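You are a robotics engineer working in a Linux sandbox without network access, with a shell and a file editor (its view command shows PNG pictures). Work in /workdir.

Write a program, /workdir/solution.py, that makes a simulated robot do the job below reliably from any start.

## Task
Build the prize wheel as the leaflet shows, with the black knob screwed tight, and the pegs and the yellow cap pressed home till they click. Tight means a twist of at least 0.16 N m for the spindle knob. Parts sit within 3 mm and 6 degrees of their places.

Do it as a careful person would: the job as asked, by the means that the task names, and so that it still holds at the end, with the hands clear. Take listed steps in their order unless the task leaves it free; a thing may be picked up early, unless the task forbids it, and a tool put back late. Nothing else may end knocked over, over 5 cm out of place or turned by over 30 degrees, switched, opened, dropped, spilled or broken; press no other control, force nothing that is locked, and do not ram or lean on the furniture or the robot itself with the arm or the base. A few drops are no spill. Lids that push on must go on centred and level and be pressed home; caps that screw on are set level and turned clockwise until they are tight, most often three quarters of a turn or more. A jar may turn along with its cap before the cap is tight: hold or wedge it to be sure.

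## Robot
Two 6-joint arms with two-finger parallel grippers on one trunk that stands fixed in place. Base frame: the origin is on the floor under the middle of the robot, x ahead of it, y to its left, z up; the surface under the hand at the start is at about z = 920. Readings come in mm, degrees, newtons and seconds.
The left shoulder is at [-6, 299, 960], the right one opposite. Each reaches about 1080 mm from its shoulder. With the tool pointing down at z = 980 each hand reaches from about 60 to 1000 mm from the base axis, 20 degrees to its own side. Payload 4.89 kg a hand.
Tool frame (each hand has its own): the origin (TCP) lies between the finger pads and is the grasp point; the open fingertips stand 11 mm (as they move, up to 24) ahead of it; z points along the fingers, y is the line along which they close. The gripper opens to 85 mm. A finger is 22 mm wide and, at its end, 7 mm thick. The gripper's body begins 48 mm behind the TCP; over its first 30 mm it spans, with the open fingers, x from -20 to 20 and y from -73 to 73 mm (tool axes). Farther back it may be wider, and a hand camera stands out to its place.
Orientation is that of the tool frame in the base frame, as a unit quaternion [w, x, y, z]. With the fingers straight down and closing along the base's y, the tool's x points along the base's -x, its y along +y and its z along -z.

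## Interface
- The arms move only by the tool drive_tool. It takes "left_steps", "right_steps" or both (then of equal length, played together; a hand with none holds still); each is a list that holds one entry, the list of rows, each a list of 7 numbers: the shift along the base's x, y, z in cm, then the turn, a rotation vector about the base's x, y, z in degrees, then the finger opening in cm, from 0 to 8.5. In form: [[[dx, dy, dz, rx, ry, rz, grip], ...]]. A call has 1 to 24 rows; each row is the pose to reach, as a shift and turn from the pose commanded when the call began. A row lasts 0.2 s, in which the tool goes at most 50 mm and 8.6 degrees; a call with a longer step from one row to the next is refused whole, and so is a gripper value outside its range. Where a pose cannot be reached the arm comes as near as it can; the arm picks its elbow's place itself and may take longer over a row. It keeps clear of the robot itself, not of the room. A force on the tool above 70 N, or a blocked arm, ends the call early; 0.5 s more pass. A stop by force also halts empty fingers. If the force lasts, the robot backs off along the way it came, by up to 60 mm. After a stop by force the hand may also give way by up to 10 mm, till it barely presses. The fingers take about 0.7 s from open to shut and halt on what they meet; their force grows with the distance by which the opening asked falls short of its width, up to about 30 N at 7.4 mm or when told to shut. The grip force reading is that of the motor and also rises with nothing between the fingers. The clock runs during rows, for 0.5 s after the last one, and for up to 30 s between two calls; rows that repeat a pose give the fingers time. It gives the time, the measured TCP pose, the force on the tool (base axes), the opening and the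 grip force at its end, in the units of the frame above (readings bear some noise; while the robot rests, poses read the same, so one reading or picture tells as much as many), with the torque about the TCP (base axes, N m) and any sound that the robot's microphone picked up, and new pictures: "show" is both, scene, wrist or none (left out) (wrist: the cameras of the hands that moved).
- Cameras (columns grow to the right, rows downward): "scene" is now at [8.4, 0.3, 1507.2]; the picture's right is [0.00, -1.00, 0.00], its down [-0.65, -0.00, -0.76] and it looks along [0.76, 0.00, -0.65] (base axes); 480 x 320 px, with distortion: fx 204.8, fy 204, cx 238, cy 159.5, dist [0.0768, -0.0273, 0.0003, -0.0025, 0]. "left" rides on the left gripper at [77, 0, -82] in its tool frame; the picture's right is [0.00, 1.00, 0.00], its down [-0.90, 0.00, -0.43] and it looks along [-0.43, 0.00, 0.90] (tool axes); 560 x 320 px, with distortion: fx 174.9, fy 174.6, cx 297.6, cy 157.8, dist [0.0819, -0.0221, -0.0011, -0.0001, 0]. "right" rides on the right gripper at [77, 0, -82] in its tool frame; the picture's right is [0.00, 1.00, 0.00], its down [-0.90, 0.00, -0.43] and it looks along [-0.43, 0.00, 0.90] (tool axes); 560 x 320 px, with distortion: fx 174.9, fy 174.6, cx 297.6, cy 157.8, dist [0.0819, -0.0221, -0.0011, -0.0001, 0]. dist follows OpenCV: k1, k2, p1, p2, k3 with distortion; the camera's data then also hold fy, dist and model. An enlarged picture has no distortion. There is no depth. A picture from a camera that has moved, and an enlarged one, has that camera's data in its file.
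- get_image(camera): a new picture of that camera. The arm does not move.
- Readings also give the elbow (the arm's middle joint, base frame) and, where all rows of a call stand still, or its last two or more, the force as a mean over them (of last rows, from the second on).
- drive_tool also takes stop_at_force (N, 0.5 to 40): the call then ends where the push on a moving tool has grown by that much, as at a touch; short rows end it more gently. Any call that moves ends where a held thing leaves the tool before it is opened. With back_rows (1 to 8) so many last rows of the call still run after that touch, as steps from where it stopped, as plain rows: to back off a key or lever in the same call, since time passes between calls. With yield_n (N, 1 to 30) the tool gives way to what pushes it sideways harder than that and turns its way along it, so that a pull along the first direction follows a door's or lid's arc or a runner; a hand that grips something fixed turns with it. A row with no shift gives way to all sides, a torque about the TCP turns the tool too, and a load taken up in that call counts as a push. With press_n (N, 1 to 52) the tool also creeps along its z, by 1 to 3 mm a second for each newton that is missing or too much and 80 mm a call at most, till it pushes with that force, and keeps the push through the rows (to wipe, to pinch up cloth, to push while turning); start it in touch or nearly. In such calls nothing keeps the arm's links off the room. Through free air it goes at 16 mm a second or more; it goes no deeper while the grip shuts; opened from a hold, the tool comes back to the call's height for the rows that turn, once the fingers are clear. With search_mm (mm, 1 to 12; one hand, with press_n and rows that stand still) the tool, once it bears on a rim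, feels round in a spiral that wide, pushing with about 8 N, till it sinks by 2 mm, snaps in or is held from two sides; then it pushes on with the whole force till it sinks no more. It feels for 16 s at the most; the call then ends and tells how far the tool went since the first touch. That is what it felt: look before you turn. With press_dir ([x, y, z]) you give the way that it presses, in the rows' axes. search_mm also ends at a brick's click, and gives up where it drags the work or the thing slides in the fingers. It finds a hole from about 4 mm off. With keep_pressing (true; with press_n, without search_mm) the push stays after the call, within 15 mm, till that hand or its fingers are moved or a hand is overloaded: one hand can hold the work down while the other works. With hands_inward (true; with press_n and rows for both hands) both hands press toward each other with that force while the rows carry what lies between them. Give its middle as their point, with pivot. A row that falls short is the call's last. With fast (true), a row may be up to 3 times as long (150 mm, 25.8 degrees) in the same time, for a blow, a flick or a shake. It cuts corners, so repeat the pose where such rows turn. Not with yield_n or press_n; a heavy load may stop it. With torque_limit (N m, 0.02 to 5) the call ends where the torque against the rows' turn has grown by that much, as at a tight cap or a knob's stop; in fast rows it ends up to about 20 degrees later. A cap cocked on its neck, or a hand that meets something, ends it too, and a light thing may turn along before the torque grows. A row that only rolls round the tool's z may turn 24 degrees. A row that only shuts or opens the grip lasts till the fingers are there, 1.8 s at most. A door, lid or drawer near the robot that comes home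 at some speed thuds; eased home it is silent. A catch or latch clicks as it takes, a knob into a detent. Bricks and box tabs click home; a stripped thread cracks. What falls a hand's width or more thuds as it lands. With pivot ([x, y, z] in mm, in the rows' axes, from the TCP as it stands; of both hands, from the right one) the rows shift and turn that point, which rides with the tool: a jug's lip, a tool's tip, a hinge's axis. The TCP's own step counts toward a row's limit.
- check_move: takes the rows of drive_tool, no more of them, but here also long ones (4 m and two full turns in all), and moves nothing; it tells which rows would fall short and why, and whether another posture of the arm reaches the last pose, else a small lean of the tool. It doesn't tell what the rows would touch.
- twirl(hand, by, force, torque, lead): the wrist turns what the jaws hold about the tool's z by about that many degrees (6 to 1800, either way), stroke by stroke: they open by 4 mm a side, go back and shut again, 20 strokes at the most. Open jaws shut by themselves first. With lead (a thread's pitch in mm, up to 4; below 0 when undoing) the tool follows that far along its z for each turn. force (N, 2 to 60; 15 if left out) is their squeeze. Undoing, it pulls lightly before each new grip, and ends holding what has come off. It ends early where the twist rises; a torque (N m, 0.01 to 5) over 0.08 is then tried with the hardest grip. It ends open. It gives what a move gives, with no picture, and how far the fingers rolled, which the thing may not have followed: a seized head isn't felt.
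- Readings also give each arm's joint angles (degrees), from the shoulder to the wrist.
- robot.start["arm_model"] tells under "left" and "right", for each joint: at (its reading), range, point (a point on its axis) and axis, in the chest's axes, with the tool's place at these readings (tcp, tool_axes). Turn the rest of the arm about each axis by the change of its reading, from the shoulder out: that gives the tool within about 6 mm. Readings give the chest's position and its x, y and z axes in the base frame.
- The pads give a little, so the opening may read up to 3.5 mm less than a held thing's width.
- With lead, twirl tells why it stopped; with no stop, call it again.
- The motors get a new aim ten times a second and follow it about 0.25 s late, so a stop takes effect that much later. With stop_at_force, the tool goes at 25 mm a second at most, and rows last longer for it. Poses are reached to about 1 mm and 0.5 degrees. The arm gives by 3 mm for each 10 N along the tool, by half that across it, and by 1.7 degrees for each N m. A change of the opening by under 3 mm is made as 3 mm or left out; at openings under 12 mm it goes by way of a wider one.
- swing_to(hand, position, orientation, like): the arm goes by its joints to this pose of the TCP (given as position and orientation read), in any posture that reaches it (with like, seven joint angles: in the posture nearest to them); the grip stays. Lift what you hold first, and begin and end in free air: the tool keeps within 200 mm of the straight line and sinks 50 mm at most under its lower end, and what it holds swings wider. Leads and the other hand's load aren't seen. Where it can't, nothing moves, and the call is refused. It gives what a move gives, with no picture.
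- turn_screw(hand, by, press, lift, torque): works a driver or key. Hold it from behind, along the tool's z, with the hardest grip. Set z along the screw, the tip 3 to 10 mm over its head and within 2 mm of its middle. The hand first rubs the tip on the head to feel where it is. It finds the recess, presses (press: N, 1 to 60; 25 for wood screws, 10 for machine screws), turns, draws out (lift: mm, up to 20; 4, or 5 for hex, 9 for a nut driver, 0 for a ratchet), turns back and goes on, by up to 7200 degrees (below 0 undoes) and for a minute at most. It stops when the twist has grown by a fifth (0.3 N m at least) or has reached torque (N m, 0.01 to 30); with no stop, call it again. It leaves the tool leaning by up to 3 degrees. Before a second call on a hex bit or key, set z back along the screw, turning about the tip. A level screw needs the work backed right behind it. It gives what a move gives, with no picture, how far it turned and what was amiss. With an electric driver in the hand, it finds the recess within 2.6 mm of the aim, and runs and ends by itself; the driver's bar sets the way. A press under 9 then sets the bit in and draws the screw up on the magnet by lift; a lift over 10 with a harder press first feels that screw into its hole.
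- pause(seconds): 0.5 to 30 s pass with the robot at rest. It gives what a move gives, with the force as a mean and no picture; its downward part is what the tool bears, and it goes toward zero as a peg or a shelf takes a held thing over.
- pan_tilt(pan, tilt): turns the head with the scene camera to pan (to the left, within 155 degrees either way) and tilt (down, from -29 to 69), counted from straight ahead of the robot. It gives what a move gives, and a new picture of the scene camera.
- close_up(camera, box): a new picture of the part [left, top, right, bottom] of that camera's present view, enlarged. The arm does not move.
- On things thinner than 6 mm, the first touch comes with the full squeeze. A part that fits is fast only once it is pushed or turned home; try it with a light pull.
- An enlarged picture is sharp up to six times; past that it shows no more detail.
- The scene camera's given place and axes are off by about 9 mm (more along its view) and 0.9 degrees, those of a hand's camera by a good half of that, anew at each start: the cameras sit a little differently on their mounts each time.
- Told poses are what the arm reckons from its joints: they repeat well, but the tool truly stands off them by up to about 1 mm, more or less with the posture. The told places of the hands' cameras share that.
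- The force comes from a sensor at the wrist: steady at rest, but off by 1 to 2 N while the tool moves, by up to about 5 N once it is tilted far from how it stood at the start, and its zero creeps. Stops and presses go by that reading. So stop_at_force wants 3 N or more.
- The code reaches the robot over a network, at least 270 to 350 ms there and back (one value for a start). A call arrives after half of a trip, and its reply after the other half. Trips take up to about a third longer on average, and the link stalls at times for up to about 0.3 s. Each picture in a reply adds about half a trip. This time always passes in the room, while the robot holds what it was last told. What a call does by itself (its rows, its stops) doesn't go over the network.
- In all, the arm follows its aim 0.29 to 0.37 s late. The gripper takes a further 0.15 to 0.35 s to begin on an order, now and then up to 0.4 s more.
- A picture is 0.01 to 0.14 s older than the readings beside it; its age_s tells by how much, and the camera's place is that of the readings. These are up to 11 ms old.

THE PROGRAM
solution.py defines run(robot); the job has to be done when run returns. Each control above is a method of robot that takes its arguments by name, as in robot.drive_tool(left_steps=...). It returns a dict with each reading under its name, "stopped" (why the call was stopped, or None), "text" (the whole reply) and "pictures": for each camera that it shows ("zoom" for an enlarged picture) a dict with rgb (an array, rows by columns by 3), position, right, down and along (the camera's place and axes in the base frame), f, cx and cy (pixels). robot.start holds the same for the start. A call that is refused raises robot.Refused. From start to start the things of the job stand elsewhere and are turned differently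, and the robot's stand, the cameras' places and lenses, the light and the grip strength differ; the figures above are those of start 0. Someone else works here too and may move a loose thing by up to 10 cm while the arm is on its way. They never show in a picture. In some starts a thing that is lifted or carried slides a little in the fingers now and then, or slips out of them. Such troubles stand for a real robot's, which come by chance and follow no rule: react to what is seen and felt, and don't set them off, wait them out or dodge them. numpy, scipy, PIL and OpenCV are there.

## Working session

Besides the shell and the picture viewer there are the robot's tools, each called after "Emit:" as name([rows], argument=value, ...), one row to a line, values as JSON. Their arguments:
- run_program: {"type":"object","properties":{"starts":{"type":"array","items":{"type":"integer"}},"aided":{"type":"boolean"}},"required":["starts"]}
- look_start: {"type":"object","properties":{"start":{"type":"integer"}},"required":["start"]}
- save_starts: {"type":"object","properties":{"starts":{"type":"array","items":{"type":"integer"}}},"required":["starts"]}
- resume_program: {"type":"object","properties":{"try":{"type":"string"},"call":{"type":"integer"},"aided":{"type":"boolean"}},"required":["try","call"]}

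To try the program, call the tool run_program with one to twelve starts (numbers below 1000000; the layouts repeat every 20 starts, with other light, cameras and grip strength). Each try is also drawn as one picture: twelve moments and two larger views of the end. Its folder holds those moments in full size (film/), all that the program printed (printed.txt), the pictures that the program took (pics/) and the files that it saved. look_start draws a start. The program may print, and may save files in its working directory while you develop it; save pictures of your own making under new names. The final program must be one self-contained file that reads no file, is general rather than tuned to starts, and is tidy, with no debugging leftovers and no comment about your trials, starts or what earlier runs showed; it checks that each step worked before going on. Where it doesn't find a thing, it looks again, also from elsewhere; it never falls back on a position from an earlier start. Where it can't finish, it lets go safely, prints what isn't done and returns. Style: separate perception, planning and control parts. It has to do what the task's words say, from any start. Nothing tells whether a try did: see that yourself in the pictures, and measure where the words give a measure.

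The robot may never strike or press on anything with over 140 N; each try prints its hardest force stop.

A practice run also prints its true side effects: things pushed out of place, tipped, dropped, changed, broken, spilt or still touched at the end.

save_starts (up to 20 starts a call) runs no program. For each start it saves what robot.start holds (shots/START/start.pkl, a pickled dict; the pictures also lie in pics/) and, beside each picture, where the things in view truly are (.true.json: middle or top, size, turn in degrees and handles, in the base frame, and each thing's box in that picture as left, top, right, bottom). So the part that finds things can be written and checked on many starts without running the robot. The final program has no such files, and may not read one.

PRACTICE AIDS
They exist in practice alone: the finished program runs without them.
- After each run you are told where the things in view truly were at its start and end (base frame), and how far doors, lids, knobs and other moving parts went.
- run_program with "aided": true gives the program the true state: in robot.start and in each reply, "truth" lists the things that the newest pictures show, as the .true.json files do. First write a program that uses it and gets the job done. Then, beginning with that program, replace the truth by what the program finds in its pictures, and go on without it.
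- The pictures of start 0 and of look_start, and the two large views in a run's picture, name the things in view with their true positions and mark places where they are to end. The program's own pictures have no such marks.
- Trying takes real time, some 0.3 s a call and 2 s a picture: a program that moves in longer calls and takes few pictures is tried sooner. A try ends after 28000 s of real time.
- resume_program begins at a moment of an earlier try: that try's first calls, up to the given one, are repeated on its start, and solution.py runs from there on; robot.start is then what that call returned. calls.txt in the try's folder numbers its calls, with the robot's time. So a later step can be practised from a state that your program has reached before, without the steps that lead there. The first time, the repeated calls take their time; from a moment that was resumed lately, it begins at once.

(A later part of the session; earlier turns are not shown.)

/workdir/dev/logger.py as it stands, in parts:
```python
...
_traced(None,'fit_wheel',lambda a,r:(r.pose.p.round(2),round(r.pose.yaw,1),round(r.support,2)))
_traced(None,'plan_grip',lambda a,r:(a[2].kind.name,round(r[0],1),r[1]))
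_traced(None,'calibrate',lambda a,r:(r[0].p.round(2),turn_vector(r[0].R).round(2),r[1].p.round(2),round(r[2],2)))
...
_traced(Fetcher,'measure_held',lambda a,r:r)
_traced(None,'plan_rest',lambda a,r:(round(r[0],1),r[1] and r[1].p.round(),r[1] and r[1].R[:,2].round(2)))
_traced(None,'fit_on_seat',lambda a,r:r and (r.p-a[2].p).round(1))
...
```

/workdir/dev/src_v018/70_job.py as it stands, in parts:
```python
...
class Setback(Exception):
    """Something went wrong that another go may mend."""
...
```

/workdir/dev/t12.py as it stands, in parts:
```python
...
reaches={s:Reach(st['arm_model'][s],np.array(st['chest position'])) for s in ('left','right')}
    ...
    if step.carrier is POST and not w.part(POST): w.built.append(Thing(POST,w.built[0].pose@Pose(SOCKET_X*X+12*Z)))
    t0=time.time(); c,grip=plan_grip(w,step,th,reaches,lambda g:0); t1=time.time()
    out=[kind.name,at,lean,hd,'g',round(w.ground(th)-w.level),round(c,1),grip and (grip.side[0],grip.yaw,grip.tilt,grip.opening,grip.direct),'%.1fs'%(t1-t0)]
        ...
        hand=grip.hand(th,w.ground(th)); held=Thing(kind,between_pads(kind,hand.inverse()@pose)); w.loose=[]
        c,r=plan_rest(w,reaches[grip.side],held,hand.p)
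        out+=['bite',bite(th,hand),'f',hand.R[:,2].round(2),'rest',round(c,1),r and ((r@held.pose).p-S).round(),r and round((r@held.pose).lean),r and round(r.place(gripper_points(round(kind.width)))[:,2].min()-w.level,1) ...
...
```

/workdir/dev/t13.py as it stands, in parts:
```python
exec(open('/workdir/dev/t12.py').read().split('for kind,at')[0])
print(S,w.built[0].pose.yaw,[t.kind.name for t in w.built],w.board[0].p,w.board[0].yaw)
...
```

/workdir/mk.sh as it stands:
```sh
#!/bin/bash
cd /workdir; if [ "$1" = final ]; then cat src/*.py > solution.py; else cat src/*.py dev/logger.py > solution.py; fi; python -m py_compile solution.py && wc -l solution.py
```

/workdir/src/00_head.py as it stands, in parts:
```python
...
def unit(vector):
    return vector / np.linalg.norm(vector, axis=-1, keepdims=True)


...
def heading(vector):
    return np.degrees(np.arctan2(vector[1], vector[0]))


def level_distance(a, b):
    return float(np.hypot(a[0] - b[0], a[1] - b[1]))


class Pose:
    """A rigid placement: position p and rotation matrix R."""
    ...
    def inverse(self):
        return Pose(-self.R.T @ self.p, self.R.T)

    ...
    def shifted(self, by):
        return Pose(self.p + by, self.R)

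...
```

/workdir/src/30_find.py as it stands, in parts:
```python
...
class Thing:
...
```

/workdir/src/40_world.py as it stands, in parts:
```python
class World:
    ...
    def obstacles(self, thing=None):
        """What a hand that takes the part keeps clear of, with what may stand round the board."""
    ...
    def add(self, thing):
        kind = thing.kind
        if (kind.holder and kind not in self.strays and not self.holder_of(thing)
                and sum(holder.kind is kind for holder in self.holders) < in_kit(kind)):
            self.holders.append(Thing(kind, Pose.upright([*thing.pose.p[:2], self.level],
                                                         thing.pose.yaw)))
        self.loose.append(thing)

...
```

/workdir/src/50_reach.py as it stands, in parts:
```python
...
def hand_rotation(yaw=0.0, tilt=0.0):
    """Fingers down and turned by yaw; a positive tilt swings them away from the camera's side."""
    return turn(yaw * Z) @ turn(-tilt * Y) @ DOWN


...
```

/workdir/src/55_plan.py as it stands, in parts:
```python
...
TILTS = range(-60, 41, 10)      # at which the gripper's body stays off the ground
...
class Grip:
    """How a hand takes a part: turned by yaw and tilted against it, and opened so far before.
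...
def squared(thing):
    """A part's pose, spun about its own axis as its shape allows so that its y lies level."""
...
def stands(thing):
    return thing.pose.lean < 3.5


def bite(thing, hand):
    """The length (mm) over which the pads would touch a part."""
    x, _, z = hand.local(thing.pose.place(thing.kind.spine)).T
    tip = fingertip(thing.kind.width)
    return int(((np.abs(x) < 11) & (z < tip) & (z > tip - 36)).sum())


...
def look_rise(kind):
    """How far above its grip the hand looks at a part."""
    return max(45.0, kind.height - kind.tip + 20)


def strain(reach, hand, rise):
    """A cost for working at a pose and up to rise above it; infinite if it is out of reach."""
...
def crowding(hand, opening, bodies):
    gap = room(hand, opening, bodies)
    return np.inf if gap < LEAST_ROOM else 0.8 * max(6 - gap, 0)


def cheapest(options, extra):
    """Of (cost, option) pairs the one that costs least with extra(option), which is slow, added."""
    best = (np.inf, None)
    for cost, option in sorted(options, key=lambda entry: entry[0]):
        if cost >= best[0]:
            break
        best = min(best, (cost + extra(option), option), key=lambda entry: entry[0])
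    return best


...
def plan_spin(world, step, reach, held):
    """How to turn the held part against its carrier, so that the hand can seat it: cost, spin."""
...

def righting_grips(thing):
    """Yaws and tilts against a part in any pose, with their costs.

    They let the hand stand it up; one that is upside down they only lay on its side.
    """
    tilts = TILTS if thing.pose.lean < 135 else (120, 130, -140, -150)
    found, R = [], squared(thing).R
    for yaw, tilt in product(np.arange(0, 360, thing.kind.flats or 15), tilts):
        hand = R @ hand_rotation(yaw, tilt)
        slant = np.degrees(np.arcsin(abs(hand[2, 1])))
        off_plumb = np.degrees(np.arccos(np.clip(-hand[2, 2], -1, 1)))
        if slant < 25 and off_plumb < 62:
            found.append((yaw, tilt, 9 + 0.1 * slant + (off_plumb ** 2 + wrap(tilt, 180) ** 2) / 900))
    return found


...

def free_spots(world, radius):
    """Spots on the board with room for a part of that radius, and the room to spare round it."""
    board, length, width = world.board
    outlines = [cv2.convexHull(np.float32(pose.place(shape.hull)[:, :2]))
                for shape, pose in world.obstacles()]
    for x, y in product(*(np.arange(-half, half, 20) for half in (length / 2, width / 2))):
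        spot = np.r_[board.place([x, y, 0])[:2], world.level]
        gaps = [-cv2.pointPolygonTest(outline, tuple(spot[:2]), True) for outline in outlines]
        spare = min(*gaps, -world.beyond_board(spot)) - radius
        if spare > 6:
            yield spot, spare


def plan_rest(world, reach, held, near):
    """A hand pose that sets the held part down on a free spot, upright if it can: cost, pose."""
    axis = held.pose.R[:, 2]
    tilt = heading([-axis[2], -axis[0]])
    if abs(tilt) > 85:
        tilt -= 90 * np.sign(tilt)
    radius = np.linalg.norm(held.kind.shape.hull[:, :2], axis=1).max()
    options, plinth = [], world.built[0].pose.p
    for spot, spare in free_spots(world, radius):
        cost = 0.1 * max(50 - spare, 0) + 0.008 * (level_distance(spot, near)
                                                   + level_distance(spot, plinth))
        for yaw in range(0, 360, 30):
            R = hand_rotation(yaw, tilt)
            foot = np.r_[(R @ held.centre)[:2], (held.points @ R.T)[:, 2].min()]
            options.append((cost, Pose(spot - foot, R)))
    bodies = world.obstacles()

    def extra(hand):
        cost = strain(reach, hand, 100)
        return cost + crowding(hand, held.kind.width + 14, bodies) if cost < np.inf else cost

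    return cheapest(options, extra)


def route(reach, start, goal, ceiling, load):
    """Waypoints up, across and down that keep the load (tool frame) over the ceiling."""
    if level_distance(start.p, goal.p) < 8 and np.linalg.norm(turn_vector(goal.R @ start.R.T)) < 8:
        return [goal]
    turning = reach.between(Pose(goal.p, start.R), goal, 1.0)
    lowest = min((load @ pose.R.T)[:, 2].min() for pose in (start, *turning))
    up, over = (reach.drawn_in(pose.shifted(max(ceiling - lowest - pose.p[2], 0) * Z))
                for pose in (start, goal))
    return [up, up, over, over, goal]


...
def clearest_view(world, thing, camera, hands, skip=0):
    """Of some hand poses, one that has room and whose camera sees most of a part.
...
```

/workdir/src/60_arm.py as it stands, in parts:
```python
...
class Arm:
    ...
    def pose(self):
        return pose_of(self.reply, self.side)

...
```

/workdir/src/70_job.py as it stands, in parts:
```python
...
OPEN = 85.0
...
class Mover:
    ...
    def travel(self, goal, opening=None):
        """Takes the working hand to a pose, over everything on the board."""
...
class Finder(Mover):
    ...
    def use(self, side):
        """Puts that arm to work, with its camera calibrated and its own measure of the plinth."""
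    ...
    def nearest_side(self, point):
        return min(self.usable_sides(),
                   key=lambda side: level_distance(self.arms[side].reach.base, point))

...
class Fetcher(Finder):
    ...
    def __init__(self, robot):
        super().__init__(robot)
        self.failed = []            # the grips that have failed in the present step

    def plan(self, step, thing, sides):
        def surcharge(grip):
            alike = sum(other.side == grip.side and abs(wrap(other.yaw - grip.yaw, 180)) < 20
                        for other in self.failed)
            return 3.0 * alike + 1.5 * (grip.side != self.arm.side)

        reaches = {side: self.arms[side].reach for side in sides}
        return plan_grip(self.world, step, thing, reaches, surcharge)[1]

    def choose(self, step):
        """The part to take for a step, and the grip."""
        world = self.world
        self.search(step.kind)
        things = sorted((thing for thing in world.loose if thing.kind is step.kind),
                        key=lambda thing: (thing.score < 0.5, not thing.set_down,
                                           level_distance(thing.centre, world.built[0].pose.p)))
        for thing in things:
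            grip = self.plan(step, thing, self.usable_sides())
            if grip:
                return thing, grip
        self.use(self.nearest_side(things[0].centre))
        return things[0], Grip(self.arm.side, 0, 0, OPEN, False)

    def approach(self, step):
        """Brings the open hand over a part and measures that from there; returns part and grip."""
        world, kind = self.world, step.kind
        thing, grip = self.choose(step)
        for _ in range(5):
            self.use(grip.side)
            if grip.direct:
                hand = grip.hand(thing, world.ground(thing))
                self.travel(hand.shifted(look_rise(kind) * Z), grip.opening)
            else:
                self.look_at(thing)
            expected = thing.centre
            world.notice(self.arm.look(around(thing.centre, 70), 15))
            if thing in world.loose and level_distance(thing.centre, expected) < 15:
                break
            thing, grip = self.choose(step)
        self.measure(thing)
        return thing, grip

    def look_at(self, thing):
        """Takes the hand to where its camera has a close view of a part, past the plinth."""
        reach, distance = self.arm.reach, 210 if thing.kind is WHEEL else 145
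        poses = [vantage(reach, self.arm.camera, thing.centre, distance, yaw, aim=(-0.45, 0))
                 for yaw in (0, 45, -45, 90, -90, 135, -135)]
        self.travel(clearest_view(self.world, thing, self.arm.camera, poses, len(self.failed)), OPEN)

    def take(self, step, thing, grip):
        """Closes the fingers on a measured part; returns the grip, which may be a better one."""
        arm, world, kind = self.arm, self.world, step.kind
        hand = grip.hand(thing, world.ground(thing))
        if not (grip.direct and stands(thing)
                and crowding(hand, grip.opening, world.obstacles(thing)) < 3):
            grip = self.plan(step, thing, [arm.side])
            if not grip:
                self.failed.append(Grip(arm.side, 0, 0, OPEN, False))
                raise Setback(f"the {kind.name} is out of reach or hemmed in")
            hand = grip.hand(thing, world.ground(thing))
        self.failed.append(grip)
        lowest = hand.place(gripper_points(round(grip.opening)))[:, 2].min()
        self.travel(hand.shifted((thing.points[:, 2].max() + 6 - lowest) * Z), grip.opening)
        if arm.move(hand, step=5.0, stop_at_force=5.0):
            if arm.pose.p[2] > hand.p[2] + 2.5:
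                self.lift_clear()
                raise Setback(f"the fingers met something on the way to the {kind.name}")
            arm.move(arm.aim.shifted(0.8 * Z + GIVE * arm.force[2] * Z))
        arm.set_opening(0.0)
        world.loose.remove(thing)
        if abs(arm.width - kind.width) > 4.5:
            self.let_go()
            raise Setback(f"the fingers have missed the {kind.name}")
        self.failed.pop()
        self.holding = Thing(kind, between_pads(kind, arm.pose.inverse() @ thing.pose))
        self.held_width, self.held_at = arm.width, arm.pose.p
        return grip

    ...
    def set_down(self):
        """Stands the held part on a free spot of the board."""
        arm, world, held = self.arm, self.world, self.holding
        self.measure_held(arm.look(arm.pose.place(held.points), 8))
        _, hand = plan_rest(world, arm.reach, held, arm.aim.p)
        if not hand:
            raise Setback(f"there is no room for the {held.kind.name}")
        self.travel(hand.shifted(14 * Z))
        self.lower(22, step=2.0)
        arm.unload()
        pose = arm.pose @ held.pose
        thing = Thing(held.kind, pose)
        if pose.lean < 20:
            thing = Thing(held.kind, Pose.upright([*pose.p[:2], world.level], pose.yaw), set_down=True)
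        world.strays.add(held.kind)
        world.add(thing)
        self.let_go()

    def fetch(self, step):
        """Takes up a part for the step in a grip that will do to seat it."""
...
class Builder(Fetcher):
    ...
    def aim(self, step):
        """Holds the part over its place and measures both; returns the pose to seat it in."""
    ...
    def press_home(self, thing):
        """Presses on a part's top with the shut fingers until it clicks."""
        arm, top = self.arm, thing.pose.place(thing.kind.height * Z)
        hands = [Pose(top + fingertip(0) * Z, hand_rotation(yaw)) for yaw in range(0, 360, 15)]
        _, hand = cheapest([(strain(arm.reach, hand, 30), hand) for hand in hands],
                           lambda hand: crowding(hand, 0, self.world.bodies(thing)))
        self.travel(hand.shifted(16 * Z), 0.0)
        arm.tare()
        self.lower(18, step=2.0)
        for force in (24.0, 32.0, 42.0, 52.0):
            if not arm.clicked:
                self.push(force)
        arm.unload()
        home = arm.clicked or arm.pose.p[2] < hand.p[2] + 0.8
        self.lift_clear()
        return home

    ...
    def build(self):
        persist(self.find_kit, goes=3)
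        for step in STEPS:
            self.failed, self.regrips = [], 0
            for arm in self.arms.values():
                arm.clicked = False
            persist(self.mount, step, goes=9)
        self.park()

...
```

```bash
cd /workdir; python - <<'EOF'
import re
p='src/55_plan.py'; s=open(p).read()
a=s.index('def righting_grips'); b=s.index('def free_spots')
s=s[:a]+'''def righting_grips(thing, tilts=TILTS):
    """Yaws and tilts against a part in any pose, with their costs; they let the hand stand it up."""
    found, R = [], squared(thing).R
    for yaw, tilt in product(np.arange(0, 360, thing.kind.flats or 15), tilts):
        hand = R @ hand_rotation(yaw, tilt)
        slant, steepness = np.degrees(np.arcsin(np.clip([abs(hand[2, 1]), -hand[2, 2]], -1, 1)))
        if slant < 25 and steepness > 28:
            off_plumb = np.array([90 - steepness, rest_tilt(tilt)])
            found.append((yaw, tilt, 9 + 0.1 * slant + off_plumb @ off_plumb / 900))
    return found


def laying_grips(thing):
    """Yaws and tilts, with their costs, that only let the hand lay a part on its side elsewhere."""
    return righting_grips(thing, [tilt for tilt in range(-140, 131, 10) if tilt not in TILTS])


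def rest_tilt(tilt):
    """The hand's tilt as it puts down a part against which it is tilted by so much."""
    return tilt if TILTS[0] - 5 < tilt < TILTS[-1] + 5 else tilt - 90 * np.sign(tilt)


def access(thing, grip, reach, ground, bodies):
    """A cost for getting at a part with a grip; infinite if that can't be done."""
    hand = grip.hand(thing, ground)
    length = bite(thing, hand)
    cost = strain(reach, hand, look_rise(thing.kind) + 25) + 0.4 * max(8 - length, 0)
    return cost + crowding(hand, grip.opening, bodies) if length >= 4 and cost < np.inf else np.inf


def plan_grip(world, step, thing, reaches, surcharge):
    """The best grip for a part, or None. surcharge(grip) adds to a grip's cost."""
    kind, bodies, ground = thing.kind, world.obstacles(thing), world.ground(thing)
    seatings = {}

    def extra(grip):
        reach = reaches[grip.side]
        cost = access(thing, grip, reach, ground, bodies)
        if cost == np.inf or not grip.direct:
            return cost
        key = (grip.side, grip.tilt, grip.yaw if kind.period else 0)
        if key not in seatings:
            held = grip.hand(thing, ground).inverse() @ thing.pose
            seatings[key] = plan_spin(world, step, reach, held)[0]
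        return cost + seatings[key]

    for ways in (direct_grips, righting_grips, laying_grips):
        options = []
        for side, (yaw, tilt, cost), gap in product(reaches, ways(thing), (7.0, 3.5)):
            grip = Grip(side, yaw, tilt, kind.width + 2 * gap, ways is direct_grips)
            options.append((cost + 0.5 * (7 - gap) + surcharge(grip), grip))
        grip = cheapest(options, extra)[1]
        if grip:
            return grip
    return None


'''+s[b:]
a=s.index('def plan_rest'); b=s.index('def route')
s=s[:a]+'''def plan_rest(world, reach, held, near):
    """A hand pose that puts the held part on a free spot, or None.

    It stands the part up if the grip allows; else it lays it where it can be stood up next.
    """
    kind, axis = held.kind, held.pose.R[:, 2]
    tilt = heading([-axis[2], -axis[0]])
    lying = rest_tilt(tilt) != tilt
    options, plinth, bodies = [], world.built[0].pose.p, world.obstacles()
    spots = list(free_spots(world, np.linalg.norm((kind.shape.hull - kind.middle)[:, :2 + lying], axis=1).max()))
    for yaw in range(0, 360, 30):
        R = hand_rotation(yaw, rest_tilt(tilt))
        foot = np.r_[(R @ held.centre)[:2], (held.points @ R.T)[:, 2].min()]
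        for spot, spare in spots:
            hand, facing = Pose(spot - foot, R), R @ axis @ unit(spot - reach.base)
            cost = 0.008 * (level_distance(spot, near) + level_distance(spot, plinth))
            options.append((cost + 0.1 * max(50 - spare, 0) + 3 * facing, hand))

    def extra(hand):
        cost, thing = strain(reach, hand, 100), Thing(kind, hand @ held.pose)
        if cost < np.inf:
            cost += crowding(hand, kind.width + 14, bodies)
        if cost < np.inf and lying:
            grips = [Grip("", yaw, tilt, kind.width + 14, False) for yaw, tilt, _ in righting_grips(thing)]
            cost += min(access(thing, grip, reach, world.level, bodies) for grip in grips)
        return cost

    return cheapest(options, extra, enough=40)[1]


'''+s[b:]
s=s.replace('''def cheapest(options, extra):
    """Of (cost, option) pairs the one that costs least with extra(option), which is slow, added."""
    best = (np.inf, None)
    for cost, option in sorted(options, key=lambda entry: entry[0]):
        if cost >= best[0]:
            break
        best = min(best, (cost + extra(option), option), key=lambda entry: entry[0])
    return best
''','''def cheapest(options, extra, enough=np.inf):
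    """Of (cost, option) pairs the one that costs least with extra(option), which is slow, added.

    enough: after how many feasible options to look no further.
    """
    best = (np.inf, None)
    for cost, option in sorted(options, key=lambda entry: entry[0]):
        if cost >= best[0] or enough <= 0:
            break
        cost += extra(option)
        enough -= cost < np.inf
        best = min(best, (cost, option), key=lambda entry: entry[0])
    return best
''')
open(p,'w').write(s)

p='src/70_job.py'; s=open(p).read()
s=s.replace("        return plan_grip(self.world, step, thing, reaches, surcharge)[1]","        return plan_grip(self.world, step, thing, reaches, surcharge)")
s=s.replace('''        """The part to take for a step, and the grip."""''','''        """The part to take for a step, and the grip if there is one."""''')
s=s.replace('''        self.use(self.nearest_side(things[0].centre))
        return things[0], Grip(self.arm.side, 0, 0, OPEN, False)
''','''        return things[0], None
''')
s=s.replace('''            self.use(grip.side)
            if grip.direct:
''','''            self.use(grip.side if grip else self.nearest_side(thing.centre))
            if grip and grip.direct:
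''')
s=s.replace('''        self.travel(clearest_view(self.world, thing, self.arm.camera, poses, len(self.failed)), OPEN)
''','''        self.travel(clearest_view(self.world, thing, self.arm.camera, poses, self.looks), OPEN)
        self.looks += 1
''')
s=s.replace('''        self.failed = []            # the grips that have failed in the present step
''','''        self.failed = []            # the grips that have failed in the present step
        self.looks = 0              # how often a fallen part was looked at in it
''')
s=s.replace('''    def take(self, step, thing, grip):
        """Closes the fingers on a measured part; returns the grip, which may be a better one."""
        arm, world, kind = self.arm, self.world, step.kind
        hand = grip.hand(thing, world.ground(thing))
        if not (grip.direct and stands(thing)
                and crowding(hand, grip.opening, world.obstacles(thing)) < 3):
            grip = self.plan(step, thing, [arm.side])
            if not grip:
                self.failed.append(Grip(arm.side, 0, 0, OPEN, False))
                raise Setback(f"the {kind.name} is out of reach or hemmed in")
            hand = grip.hand(thing, world.ground(thing))
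        self.failed.append(grip)
''','''    def take(self, step, thing, grip=None):
        """Closes the fingers on a measured part; returns the grip, which may be a better one."""
        arm, world, kind = self.arm, self.world, step.kind
        ground = world.ground(thing)
        if not (grip and grip.direct and stands(thing)
                and crowding(grip.hand(thing, ground), grip.opening, world.obstacles(thing)) < 3):
            grip = self.plan(step, thing, [arm.side])
        if not grip:
            raise Setback(f"the {kind.name} is out of reach or hemmed in")
        self.failed.append(grip)
        hand = grip.hand(thing, ground)
''')
s=s.replace("        _, hand = plan_rest(world, arm.reach, held, arm.aim.p)","        hand = plan_rest(world, arm.reach, held, arm.aim.p)")
s=s.replace('''        world.add(thing)
        self.lost_at = spot
        if not self.take(step, thing, Grip(arm.side, 0, 0, OPEN, False)).direct:
''','''        world.loose = [other for other in world.loose
                       if level_distance(other.centre, thing.centre) > 10] + [thing]
        self.lost_at = spot
        if not self.take(step, thing).direct:
''')
s=s.replace('''        self.travel(hand.shifted(16 * Z), 0.0)
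''','''        if not hand:
            return False
        self.travel(hand.shifted(16 * Z), 0.0)
''')
s=s.replace("            self.failed, self.regrips = [], 0\n","            self.failed, self.looks, self.regrips = [], 0, 0\n")
open(p,'w').write(s)
p='dev/t12.py'; s=open(p).read()
s=s.replace("c,grip=plan_grip","c=0;grip=plan_grip").replace("c,r=plan_rest","r=plan_rest")
open(p,'w').write(s)
p='dev/logger.py'; s=open(p).read()
s=s.replace("(a[2].kind.name,round(r[0],1),r[1])","(a[2].kind.name,r)").replace("(round(r[0],1),r[1] and r[1].p.round(),r[1] and r[1].R[:,2].round(2))","r and (r.p.round(),r.R[:,2].round(2))")
open(p,'w').write(s)
EOF
python dev/t12.py; ./mk.sh; grep -h "left the tool" runs/018*/trace.txt | head
```

```text
{'plinth': 0, 'wheel': 18, 'bearing': 20, 'hub plate': 8, 'knob': 18, 'peg': 21, 'post': 59, 'arrow': 10, 'cap': 14}
peg (40, -100) 90 0 g 0 0 ('r', 15, 70, 27.0, False) 0.4s bite 8 f [-0.34  0.24 -0.91] rest 0 [ 105. -143.    6.] 90 4.0 1.1s
peg (40, -100) 90 90 g 0 0 ('r', 0, 100, 27.0, False) 0.4s bite 20 f [ 0.    0.17 -0.98] rest 0 [ 105. -143.    6.] 90 1.5 1.2s
peg (40, -100) 90 180 g 0 0 ('r', 165, -110, 27.0, False) 0.5s bite 7 f [-0.34  0.24 -0.91] rest 0 [  87. -131.    6.] 90 4.0 1.1s
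peg (30, -40) 90 30 g 42 0 ('r', 0, 100, 27.0, False) 0.5s bite 19 f [ 0.15  0.09 -0.98] rest 0 [ 105. -143.    6.] 90 1.2 1.1s
peg (-200, 40) 90 30 g -20 0 ('r', 0, 40, 27.0, False) 0.1s bite 10 f [-0.66 -0.38 -0.64] rest 0 [-49. 129.   0.] 0 2.0 0.3s
post (160, -60) 90 10 g 0 0 ('r', 0, 90, 26.0, False) 0.1s bite 22 f [ 0.  0. -1.] rest 0 [ 145. -151.    6.] 90 1.5 0.4s
post (160, -60) 90 170 g 0 0 ('r', 180, -60, 26.0, False) 0.0s bite 11 f [ 0.49 -0.09 -0.87] rest 0 [  71. -131.    0.] 0 25.0 0.2s
cap (100, -110) 90 40 g 0 0 ('r', 0, 90, 32.0, False) 0.2s bite 12 f [ 0.  0. -1.] rest 0 [  78. -127.    9.] 90 1.5 0.8s
cap (100, -110) 180 0 g 0 0 ('r', 315, -140, 32.0, False) 0.4s bite 14 f [ 0.45  0.45 -0.77] rest 0 [  95. -219.    9.] 90 -6.5 1.5s
knob (100, -110) 180 0 g 0 0 ('r', 315, -140, 46.0, False) 0.4s bite 18 f [ 0.45  0.45 -0.77] rest 0 [ 111. -160.   16.] 90 0.3 2.0s
knob (20, -45) 0 0 g 42 0 ('r', 330, 0, 46.0, True) 0.3s bite 12 f [ 0.  0. -1.] rest 0 [  91. -151.    0.] 0 6.0 0.2s
hub plate (20, 45) 0 0 g 42 0 ('r', 30, 0, 58.0, True) 2.1s bite 6 f [ 0.  0. -1.] rest 0 [-29. 149.  -0.] 0 1.2 0.2s
hub plate (100, 145) 15 50 g 0 0 ('l', 0, 10, 58.0, False) 0.7s bite 8 f [-0.06 -0.07 -1.  ] rest 0 [ 91. 149.  -0.] 0 -4.4 0.2s
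bearing (100, 145) 90 50 g 0 0 ('l', 180, -50, 44.0, False) 0.1s bite 17 f [-0.41 -0.49 -0.77] rest 0 [ 91. 149.  -0.] 0 1.6 0.2s
arrow (130, -120) 37 50 g 0 0 ('r', 0, 30, 38.0, False) 0.1s bite 6 f [-0.08 -0.09 -0.99] rest 0 [ 127. -171.    0.] 0 1.5 0.1s
arrow (130, -120) 0 50 g 0 0 ('r', 0, 0, 38.0, True) 0.1s bite 8 f [ 0.  0. -1.] rest 0 [ 127. -171.    0.] 0 1.5 0.1s
2307 solution.py
56 insert/aim/travel l t 110.3 p [734.6, 77.2, 1078.9] F [0.1, -0.2, 0.0] Mz 0.0 w 18.4  the held thing left the tool; the commanded pose is now the measured one thud
141 screw_on/push/press l t 311.0 p [593.3, 51.2, 1072.8] F [-0.2, -0.6, -0.1] Mz -0.03 w 0.0 {'press_n': 8.0, 'search_mm': 2.5} the held thing left the tool; the commanded pose is now the measured one 
56 insert/aim/travel l t 112.2 p [797.5, 97.1, 1068.5] F [-0.3, 0.2, 0.2] Mz 0.01 w 0.0  the held thing left the tool; the commanded pose is now the measured one thud
56 insert/aim/travel l t 110.0 p [752.4, 184.7, 1087.9] F [-0.4, -0.4, -0.5] Mz 0.01 w 0.0  the held thing left the tool; the commanded pose is now the measured one thud
```

```bash
cd /workdir; grep -l "search_mm': 2.5} the held" runs/018*/trace.txt; f=$(grep -l "search_mm': 2.5} the held" runs/018*/trace.txt); grep -E "^(13[0-9]|14[0-3]) " $f | cut -c1-220
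```

```text
runs/018_start25/trace.txt
130 pic 25 left insert/aim
130    fit fit_held knob pic 25 [ 593.05   53.58 1059.06] [ 0.6  0.9 -0. ] d [-0.22  0.93  0.01] 0.32
130    fit fit_held knob pic 25 [ 586.95   55.55 1059.06] [ 1.8  3.  -0. ] d [-0.1  -0.71 -0.02] 0.49
130    fit fit_entry plinth pic 25 [591.62  54.67 939.74] [ 0.   0.  -0.1] d [-0.03  0.22  0.  ] 0.27
130   > aim (array([ 592.84,   52.85, 1009.04]), -0.1, 'held', array([ 8.2 ,  0.87, 28.76]))
131 insert l t 286.8 p [589.1, 53.5, 1067.1] F [-27.9, 14.6, 15.5] Mz -0.04 w 29.5   
131   > gap 28.62
132 insert/screw_on/lower l t 288.6 p [588.8, 53.3, 1062.4] F [-2.2, -1.0, -13.8] Mz -0.06 w 30.0 {'stop_at_force': 6.0} TOUCH; the commanded pose now lies on the row's line, as far along as the tool got 
133 screw_on/push/press l t 290.3 p [588.8, 53.3, 1062.5] F [-2.4, -0.1, -13.3] Mz -0.05 w 30.0 {'press_n': 6.0}  
133   > gap 24.04
134 screw_on/push/press l t 301.7 p [582.8, 51.2, 1055.6] F [0.7, -0.9, -15.2] Mz -0.05 w 30.0 {'press_n': 8.0, 'search_mm': 2.5} it sank and bears again, or is held from two sides; the commanded pose is now the measured
134   > gap 17.12
135 insert l t 303.1 p [594.0, 51.2, 1066.5] F [-9.3, 4.5, -7.2] Mz 0.07 w 29.5   
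136 insert/aim/travel l t 304.3 p [595.9, 49.7, 1085.7] F [-0.2, -0.7, -17.6] Mz -0.01 w 29.5   
137 pic 26 left insert/aim
137    fit fit_held knob pic 26 [ 590.     54.19 1056.94] [ 2.9  5.1 -0.1] d [-2.11  1.31  0.75] 0.32
137    fit fit_held knob pic 26 [ 590.66   53.78 1055.45] [-1.6 -2.7 -0.1] d [ 2.62 -1.46 -1.22] 0.52
137    fit fit_entry plinth pic 26 [591.65  50.54 939.74] [ 0.   0.  -0.1] d [-0.39 -0.31  0.  ] 0.3
137   > aim (array([ 592.84,   52.85, 1009.04]), -0.1, 'held', array([ 9.98,  0.92, 29.3 ]))
138 insert l t 306.5 p [591.8, 51.2, 1066.8] F [-26.8, 13.9, 13.5] Mz 0.03 w 29.5   
138   > gap 28.04
139 insert/screw_on/lower l t 308.2 p [592.1, 51.1, 1066.4] F [-3.2, 0.7, -12.5] Mz -0.01 w 29.5 {'stop_at_force': 6.0} TOUCH; the commanded pose now lies on the row's line, as far along as the tool got 
140 screw_on/push/press l t 310.0 p [592.1, 51.1, 1066.4] F [-2.5, -0.6, -12.7] Mz -0.01 w 29.5 {'press_n': 6.0}  
140   > gap 27.67
141 screw_on/push/press l t 311.0 p [593.3, 51.2, 1072.8] F [-0.2, -0.6, -0.1] Mz -0.03 w 0.0 {'press_n': 8.0, 'search_mm': 2.5} the held thing left the tool; the commanded pose is now the measured one 
141 !!! SETBACK the knob is not in the fingers
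142 let_go/set_opening l t 312.6 p [593.2, 51.4, 1072.4] F [0.0, -0.6, 0.1] Mz -0.04 w 10.8   
143 let_go/lift_clear l t 314.0 p [593.4, 51.2, 1076.1] F [-0.2, -0.4, -0.4] Mz -0.03 w 10.8   
```

Emit:
run_program(starts=[13,17,18,23,26,27], aided=true)

```text
start 13: the program ran to its end; ended at 917 s after 369 calls; force stops 0; side effects: none; picture: runs/022_start13/film.png
truly, at the start (base frame, mm): brass bearing middle [878.0, 222.0, 950.0], turned -90.0 degrees; painted wheel middle [708.0, 257.0, 954.0], turned -90.0 degrees; hub plate middle [878.0, 302.0, 952.0], turned -90.0 degrees; pointer post middle [858.0, -108.0, 980.0], turned -90.0 degrees; pointer arrow middle [854.0, -188.0, 953.0], turned -90.0 degrees; wheel peg middle [643.0, -108.0, 956.0], turned -90.0 degrees; wheel peg middle [643.0, -158.0, 956.0], turned -90.0 degrees; wheel peg middle [643.0, -208.0, 956.0], turned -90.0 degrees; wheel peg middle [698.0, -108.0, 956.0], turned -90.0 degrees; wheel peg middle [698.0, -158.0, 956.0], turned -90.0 degrees; wheel peg middle [698.0, -208.0, 956.0], turned -90.0 degrees; spindle knob middle [773.0, -113.0, 951.0], turned -90.0 degrees; pointer cap middle [773.0, -193.0, 948.0], turned -90.0 degrees; wheel plinth middle [722.0, 52.0, 980.0], turned -90.0 degrees; prize wheel board middle [768.0, 52.0, 939.0], turned -90.0 degrees
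truly, at the end (base frame, mm): brass bearing middle [693.0, 52.0, 962.0], turned -106.0 degrees; painted wheel middle [693.0, 52.0, 986.0], turned -90.0 degrees; hub plate middle [693.0, 52.0, 1004.0], turned -120.0 degrees; pointer post middle [858.0, -108.0, 980.0], turned -90.0 degrees; pointer arrow middle [854.0, -188.0, 953.0], turned -90.0 degrees; wheel peg middle [693.0, 120.0, 989.0], turned -27.0 degrees; wheel peg middle [635.0, 18.0, 990.0], turned -74.0 degrees; wheel peg middle [683.0, -113.0, 946.0], turned 24.0 degrees; wheel peg middle [752.0, 86.0, 989.0], turned -67.0 degrees; wheel peg middle [634.0, 86.0, 989.0], turned -90.0 degrees; wheel peg middle [693.0, -16.0, 989.0], turned -68.0 degrees; spindle knob middle [693.0, 52.0, 1021.0], turned -75.0 degrees; pointer cap middle [773.0, -193.0, 948.0], turned -90.0 degrees; wooden spoon middle [655.0, 693.0, 926.0], turned 86.0 degrees; measuring cup middle [739.0, 480.0, 950.0], turned 110.0 degrees; pie plate middle [760.0, 720.0, 932.0], turned 90.0 degrees
Setback: the peg has slipped out of the fingers.
Setback: the peg has slipped out of the fingers.
Setback: the peg has slipped out of the fingers.
Setback: the fingers have missed the peg.
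Setback: the peg is out of reach or hemmed in.
Setback: the fingers have missed the peg.
Setback: the peg is out of reach or hemmed in.
Setback: the peg is out of reach or hemmed in.
Setback: the peg is out of reach or hemmed in.
Stopped: the peg is out of reach or hemmed in. Not done: peg, post, arrow, cap
t 917.0

start 17: the program ran to its end; ended at 636 s after 297 calls; force stops 0; side effects: none; picture: runs/022_start17/film.png
truly, at the start (base frame, mm): brass bearing middle [828.0, 272.0, 950.0], turned -90.0 degrees; painted wheel middle [658.0, 307.0, 954.0], turned -90.0 degrees; hub plate middle [828.0, 352.0, 952.0], turned -90.0 degrees; pointer post middle [808.0, -58.0, 980.0], turned -90.0 degrees; pointer arrow middle [804.0, -138.0, 953.0], turned -90.0 degrees; wheel peg middle [593.0, -58.0, 956.0], turned -90.0 degrees; wheel peg middle [593.0, -108.0, 956.0], turned -90.0 degrees; wheel peg middle [593.0, -158.0, 956.0], turned -90.0 degrees; wheel peg middle [648.0, -58.0, 956.0], turned -90.0 degrees; wheel peg middle [648.0, -108.0, 956.0], turned -90.0 degrees; wheel peg middle [648.0, -158.0, 956.0], turned -90.0 degrees; spindle knob middle [723.0, -63.0, 951.0], turned -90.0 degrees; pointer cap middle [723.0, -143.0, 948.0], turned -90.0 degrees; wheel plinth middle [672.0, 102.0, 980.0], turned -90.0 degrees; prize wheel board middle [718.0, 102.0, 939.0], turned -90.0 degrees; measuring cup middle [689.0, 530.0, 950.0], turned 110.0 degrees
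truly, at the end (base frame, mm): brass bearing middle [642.0, 102.0, 962.0], turned -105.0 degrees; painted wheel middle [642.0, 102.0, 986.0], turned -89.0 degrees; hub plate middle [642.0, 102.0, 1004.0], turned -104.0 degrees; pointer post middle [744.0, 102.0, 992.0], turned -90.0 degrees; pointer arrow middle [724.0, 102.0, 1016.0], turned -90.0 degrees; wheel peg middle [641.0, 170.0, 989.0], turned -59.0 degrees; wheel peg middle [584.0, 67.0, 989.0], turned -72.0 degrees; wheel peg middle [702.0, 69.0, 989.0], turned -60.0 degrees; wheel peg middle [701.0, 137.0, 990.0], turned -73.0 degrees; wheel peg middle [583.0, 135.0, 989.0], turned -74.0 degrees; wheel peg middle [644.0, 34.0, 989.0], turned -104.0 degrees; spindle knob middle [643.0, 102.0, 1021.0], turned -68.0 degrees; pointer cap middle [743.0, 102.0, 1031.0], turned -82.0 degrees; measuring cup middle [689.0, 530.0, 950.0], turned 110.0 degrees; wooden spoon middle [605.0, 743.0, 926.0], turned 86.0 degrees; pie plate middle [710.0, 770.0, 932.0], turned 90.0 degrees
The prize wheel is built.
t 635.7

start 18: the program ran to its end; ended at 624 s after 297 calls; force stops 0; side effects: none; picture: runs/022_start18/film.png
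truly, at the start (base frame, mm): brass bearing middle [778.0, 322.0, 950.0], turned -90.0 degrees; painted wheel middle [608.0, 357.0, 954.0], turned -90.0 degrees; hub plate middle [778.0, 402.0, 952.0], turned -90.0 degrees; pointer post middle [758.0, -8.0, 980.0], turned -90.0 degrees; pointer arrow middle [754.0, -88.0, 953.0], turned -90.0 degrees; wheel peg middle [543.0, -8.0, 956.0], turned -90.0 degrees; wheel peg middle [543.0, -58.0, 956.0], turned -90.0 degrees; wheel peg middle [543.0, -108.0, 956.0], turned -90.0 degrees; wheel peg middle [598.0, -8.0, 956.0], turned -90.0 degrees; wheel peg middle [598.0, -58.0, 956.0], turned -90.0 degrees; wheel peg middle [598.0, -108.0, 956.0], turned -90.0 degrees; spindle knob middle [673.0, -13.0, 951.0], turned -90.0 degrees; pointer cap middle [673.0, -93.0, 948.0], turned -90.0 degrees; wheel plinth middle [622.0, 152.0, 980.0], turned -90.0 degrees; prize wheel board middle [668.0, 152.0, 939.0], turned -90.0 degrees; measuring cup middle [639.0, 580.0, 950.0], turned 110.0 degrees
truly, at the end (base frame, mm): brass bearing middle [593.0, 152.0, 962.0], turned -105.0 degrees; painted wheel middle [592.0, 152.0, 986.0], turned -91.0 degrees; hub plate middle [592.0, 152.0, 1004.0], turned -118.0 degrees; pointer arrow middle [675.0, 152.0, 1016.0], turned -90.0 degrees; wheel peg middle [593.0, 220.0, 989.0], turned -59.0 degrees; wheel peg middle [533.0, 119.0, 989.0], turned -75.0 degrees; wheel peg middle [651.0, 118.0, 989.0], turned -75.0 degrees; wheel peg middle [652.0, 185.0, 989.0], turned -74.0 degrees; wheel peg middle [534.0, 186.0, 989.0], turned -76.0 degrees; wheel peg middle [592.0, 84.0, 989.0], turned -60.0 degrees; spindle knob middle [593.0, 152.0, 1021.0], turned 144.0 degrees; pointer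 cap middle [694.0, 152.0, 1031.0], turned -61.0 degrees; measuring cup middle [639.0, 580.0, 950.0], turned 110.0 degrees; wooden spoon middle [555.0, 793.0, 926.0], turned 86.0 degrees; pie plate middle [660.0, 820.0, 932.0], turned 90.0 degrees; soup bowl middle [795.0, 560.0, 947.0], turned 90.0 degrees
The prize wheel is built.
t 623.7

start 23: the program ran to its end; ended at 635 s after 297 calls; force stops 0; side effects: none; picture: runs/022_start23/film.png
truly, at the start (base frame, mm): brass bearing middle [778.0, 272.0, 950.0], turned -90.0 degrees; painted wheel middle [608.0, 307.0, 954.0], turned -90.0 degrees; hub plate middle [778.0, 352.0, 952.0], turned -90.0 degrees; pointer post middle [758.0, -58.0, 980.0], turned -90.0 degrees; pointer arrow middle [754.0, -138.0, 953.0], turned -90.0 degrees; wheel peg middle [543.0, -58.0, 956.0], turned -90.0 degrees; wheel peg middle [543.0, -108.0, 956.0], turned -90.0 degrees; wheel peg middle [543.0, -158.0, 956.0], turned -90.0 degrees; wheel peg middle [598.0, -58.0, 956.0], turned -90.0 degrees; wheel peg middle [598.0, -108.0, 956.0], turned -90.0 degrees; wheel peg middle [598.0, -158.0, 956.0], turned -90.0 degrees; spindle knob middle [673.0, -63.0, 951.0], turned -90.0 degrees; pointer cap middle [673.0, -143.0, 948.0], turned -90.0 degrees; wheel plinth middle [622.0, 102.0, 980.0], turned -90.0 degrees; prize wheel board middle [668.0, 102.0, 939.0], turned -90.0 degrees
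truly, at the end (base frame, mm): brass bearing middle [593.0, 102.0, 962.0], turned -106.0 degrees; painted wheel middle [592.0, 102.0, 986.0], turned -90.0 degrees; hub plate middle [593.0, 102.0, 1004.0], turned -106.0 degrees; pointer arrow middle [675.0, 102.0, 1017.0], turned -90.0 degrees; wheel peg middle [592.0, 170.0, 989.0], turned -61.0 degrees; wheel peg middle [534.0, 68.0, 989.0], turned -74.0 degrees; wheel peg middle [651.0, 68.0, 989.0], turned -59.0 degrees; wheel peg middle [651.0, 136.0, 989.0], turned -74.0 degrees; wheel peg middle [534.0, 136.0, 989.0], turned -74.0 degrees; wheel peg middle [593.0, 34.0, 989.0], turned -105.0 degrees; spindle knob middle [593.0, 102.0, 1021.0], turned -70.0 degrees; pointer cap middle [694.0, 102.0, 1031.0], turned -105.0 degrees; measuring cup middle [639.0, 530.0, 950.0], turned 110.0 degrees; wooden spoon middle [555.0, 743.0, 926.0], turned 86.0 degrees; pie plate middle [660.0, 770.0, 932.0], turned 90.0 degrees; soup bowl middle [795.0, 510.0, 947.0], turned 90.0 degrees
The prize wheel is built.
t 635.1

start 26: the program ran to its end; ended at 662 s after 305 calls; force stops 0; side effects: none; picture: runs/022_start26/film.png
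truly, at the start (base frame, mm): brass bearing middle [878.0, 272.0, 950.0], turned -90.0 degrees; painted wheel middle [708.0, 307.0, 954.0], turned -90.0 degrees; hub plate middle [878.0, 352.0, 952.0], turned -90.0 degrees; pointer post middle [858.0, -58.0, 980.0], turned -90.0 degrees; pointer arrow middle [854.0, -138.0, 953.0], turned -90.0 degrees; wheel peg middle [643.0, -58.0, 956.0], turned -90.0 degrees; wheel peg middle [643.0, -108.0, 956.0], turned -90.0 degrees; wheel peg middle [643.0, -158.0, 956.0], turned -90.0 degrees; wheel peg middle [698.0, -58.0, 956.0], turned -90.0 degrees; wheel peg middle [698.0, -108.0, 956.0], turned -90.0 degrees; wheel peg middle [698.0, -158.0, 956.0], turned -90.0 degrees; spindle knob middle [773.0, -63.0, 951.0], turned -90.0 degrees; pointer cap middle [773.0, -143.0, 948.0], turned -90.0 degrees; wheel plinth middle [722.0, 102.0, 980.0], turned -90.0 degrees; prize wheel board middle [768.0, 102.0, 939.0], turned -90.0 degrees; measuring cup middle [739.0, 530.0, 950.0], turned 110.0 degrees
truly, at the end (base frame, mm): brass bearing middle [693.0, 102.0, 962.0], turned -105.0 degrees; painted wheel middle [693.0, 102.0, 986.0], turned -89.0 degrees; hub plate middle [693.0, 102.0, 1004.0], turned -104.0 degrees; pointer post middle [795.0, 102.0, 992.0], turned -90.0 degrees; pointer arrow middle [775.0, 102.0, 1016.0], turned -91.0 degrees; wheel peg middle [691.0, 170.0, 989.0], turned -59.0 degrees; wheel peg middle [635.0, 67.0, 989.0], turned -74.0 degrees; wheel peg middle [752.0, 69.0, 989.0], turned -89.0 degrees; wheel peg middle [751.0, 137.0, 989.0], turned -74.0 degrees; wheel peg middle [633.0, 135.0, 989.0], turned -74.0 degrees; wheel peg middle [694.0, 34.0, 989.0], turned -58.0 degrees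; spindle knob middle [693.0, 102.0, 1021.0], turned -75.0 degrees; pointer cap middle [794.0, 102.0, 1031.0], turned -76.0 degrees; measuring cup middle [739.0, 530.0, 950.0], turned 110.0 degrees; wooden spoon middle [655.0, 743.0, 926.0], turned 86.0 degrees; pie plate middle [760.0, 770.0, 932.0], turned 90.0 degrees
The prize wheel is built.
t 662.3

start 27: the program ran to its end; ended at 624 s after 300 calls; force stops 0; side effects: none; picture: runs/022_start27/film.png
truly, at the start (base frame, mm): brass bearing middle [828.0, 222.0, 950.0], turned -90.0 degrees; painted wheel middle [658.0, 257.0, 954.0], turned -90.0 degrees; hub plate middle [828.0, 302.0, 952.0], turned -90.0 degrees; pointer post middle [808.0, -108.0, 980.0], turned -90.0 degrees; pointer arrow middle [804.0, -188.0, 953.0], turned -90.0 degrees; wheel peg middle [593.0, -108.0, 956.0], turned -90.0 degrees; wheel peg middle [593.0, -158.0, 956.0], turned -90.0 degrees; wheel peg middle [593.0, -208.0, 956.0], turned -90.0 degrees; wheel peg middle [648.0, -108.0, 956.0], turned -90.0 degrees; wheel peg middle [648.0, -158.0, 956.0], turned -90.0 degrees; wheel peg middle [648.0, -208.0, 956.0], turned -90.0 degrees; spindle knob middle [723.0, -113.0, 951.0], turned -90.0 degrees; pointer cap middle [723.0, -193.0, 948.0], turned -90.0 degrees; wheel plinth middle [672.0, 52.0, 980.0], turned -90.0 degrees; prize wheel board middle [718.0, 52.0, 939.0], turned -90.0 degrees
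truly, at the end (base frame, mm): brass bearing middle [643.0, 51.0, 962.0], turned -106.0 degrees; painted wheel middle [642.0, 52.0, 986.0], turned -90.0 degrees; hub plate middle [642.0, 52.0, 1004.0], turned -113.0 degrees; pointer post middle [745.0, 52.0, 992.0], turned -90.0 degrees; pointer arrow middle [725.0, 52.0, 1016.0], turned -90.0 degrees; wheel peg middle [642.0, 120.0, 989.0], turned -58.0 degrees; wheel peg middle [584.0, 17.0, 989.0], turned -75.0 degrees; wheel peg middle [701.0, 18.0, 989.0], turned -90.0 degrees; wheel peg middle [701.0, 86.0, 989.0], turned -83.0 degrees; wheel peg middle [584.0, 85.0, 990.0], turned -90.0 degrees; wheel peg middle [643.0, -16.0, 989.0], turned -45.0 degrees; spindle knob middle [643.0, 52.0, 1021.0], turned -70.0 degrees; pointer cap middle [744.0, 52.0, 1031.0], turned -75.0 degrees; wooden spoon middle [605.0, 693.0, 926.0], turned 86.0 degrees; measuring cup middle [689.0, 480.0, 950.0], turned 110.0 degrees; pie plate middle [710.0, 720.0, 932.0], turned 90.0 degrees
The prize wheel is built.
t 623.8
```

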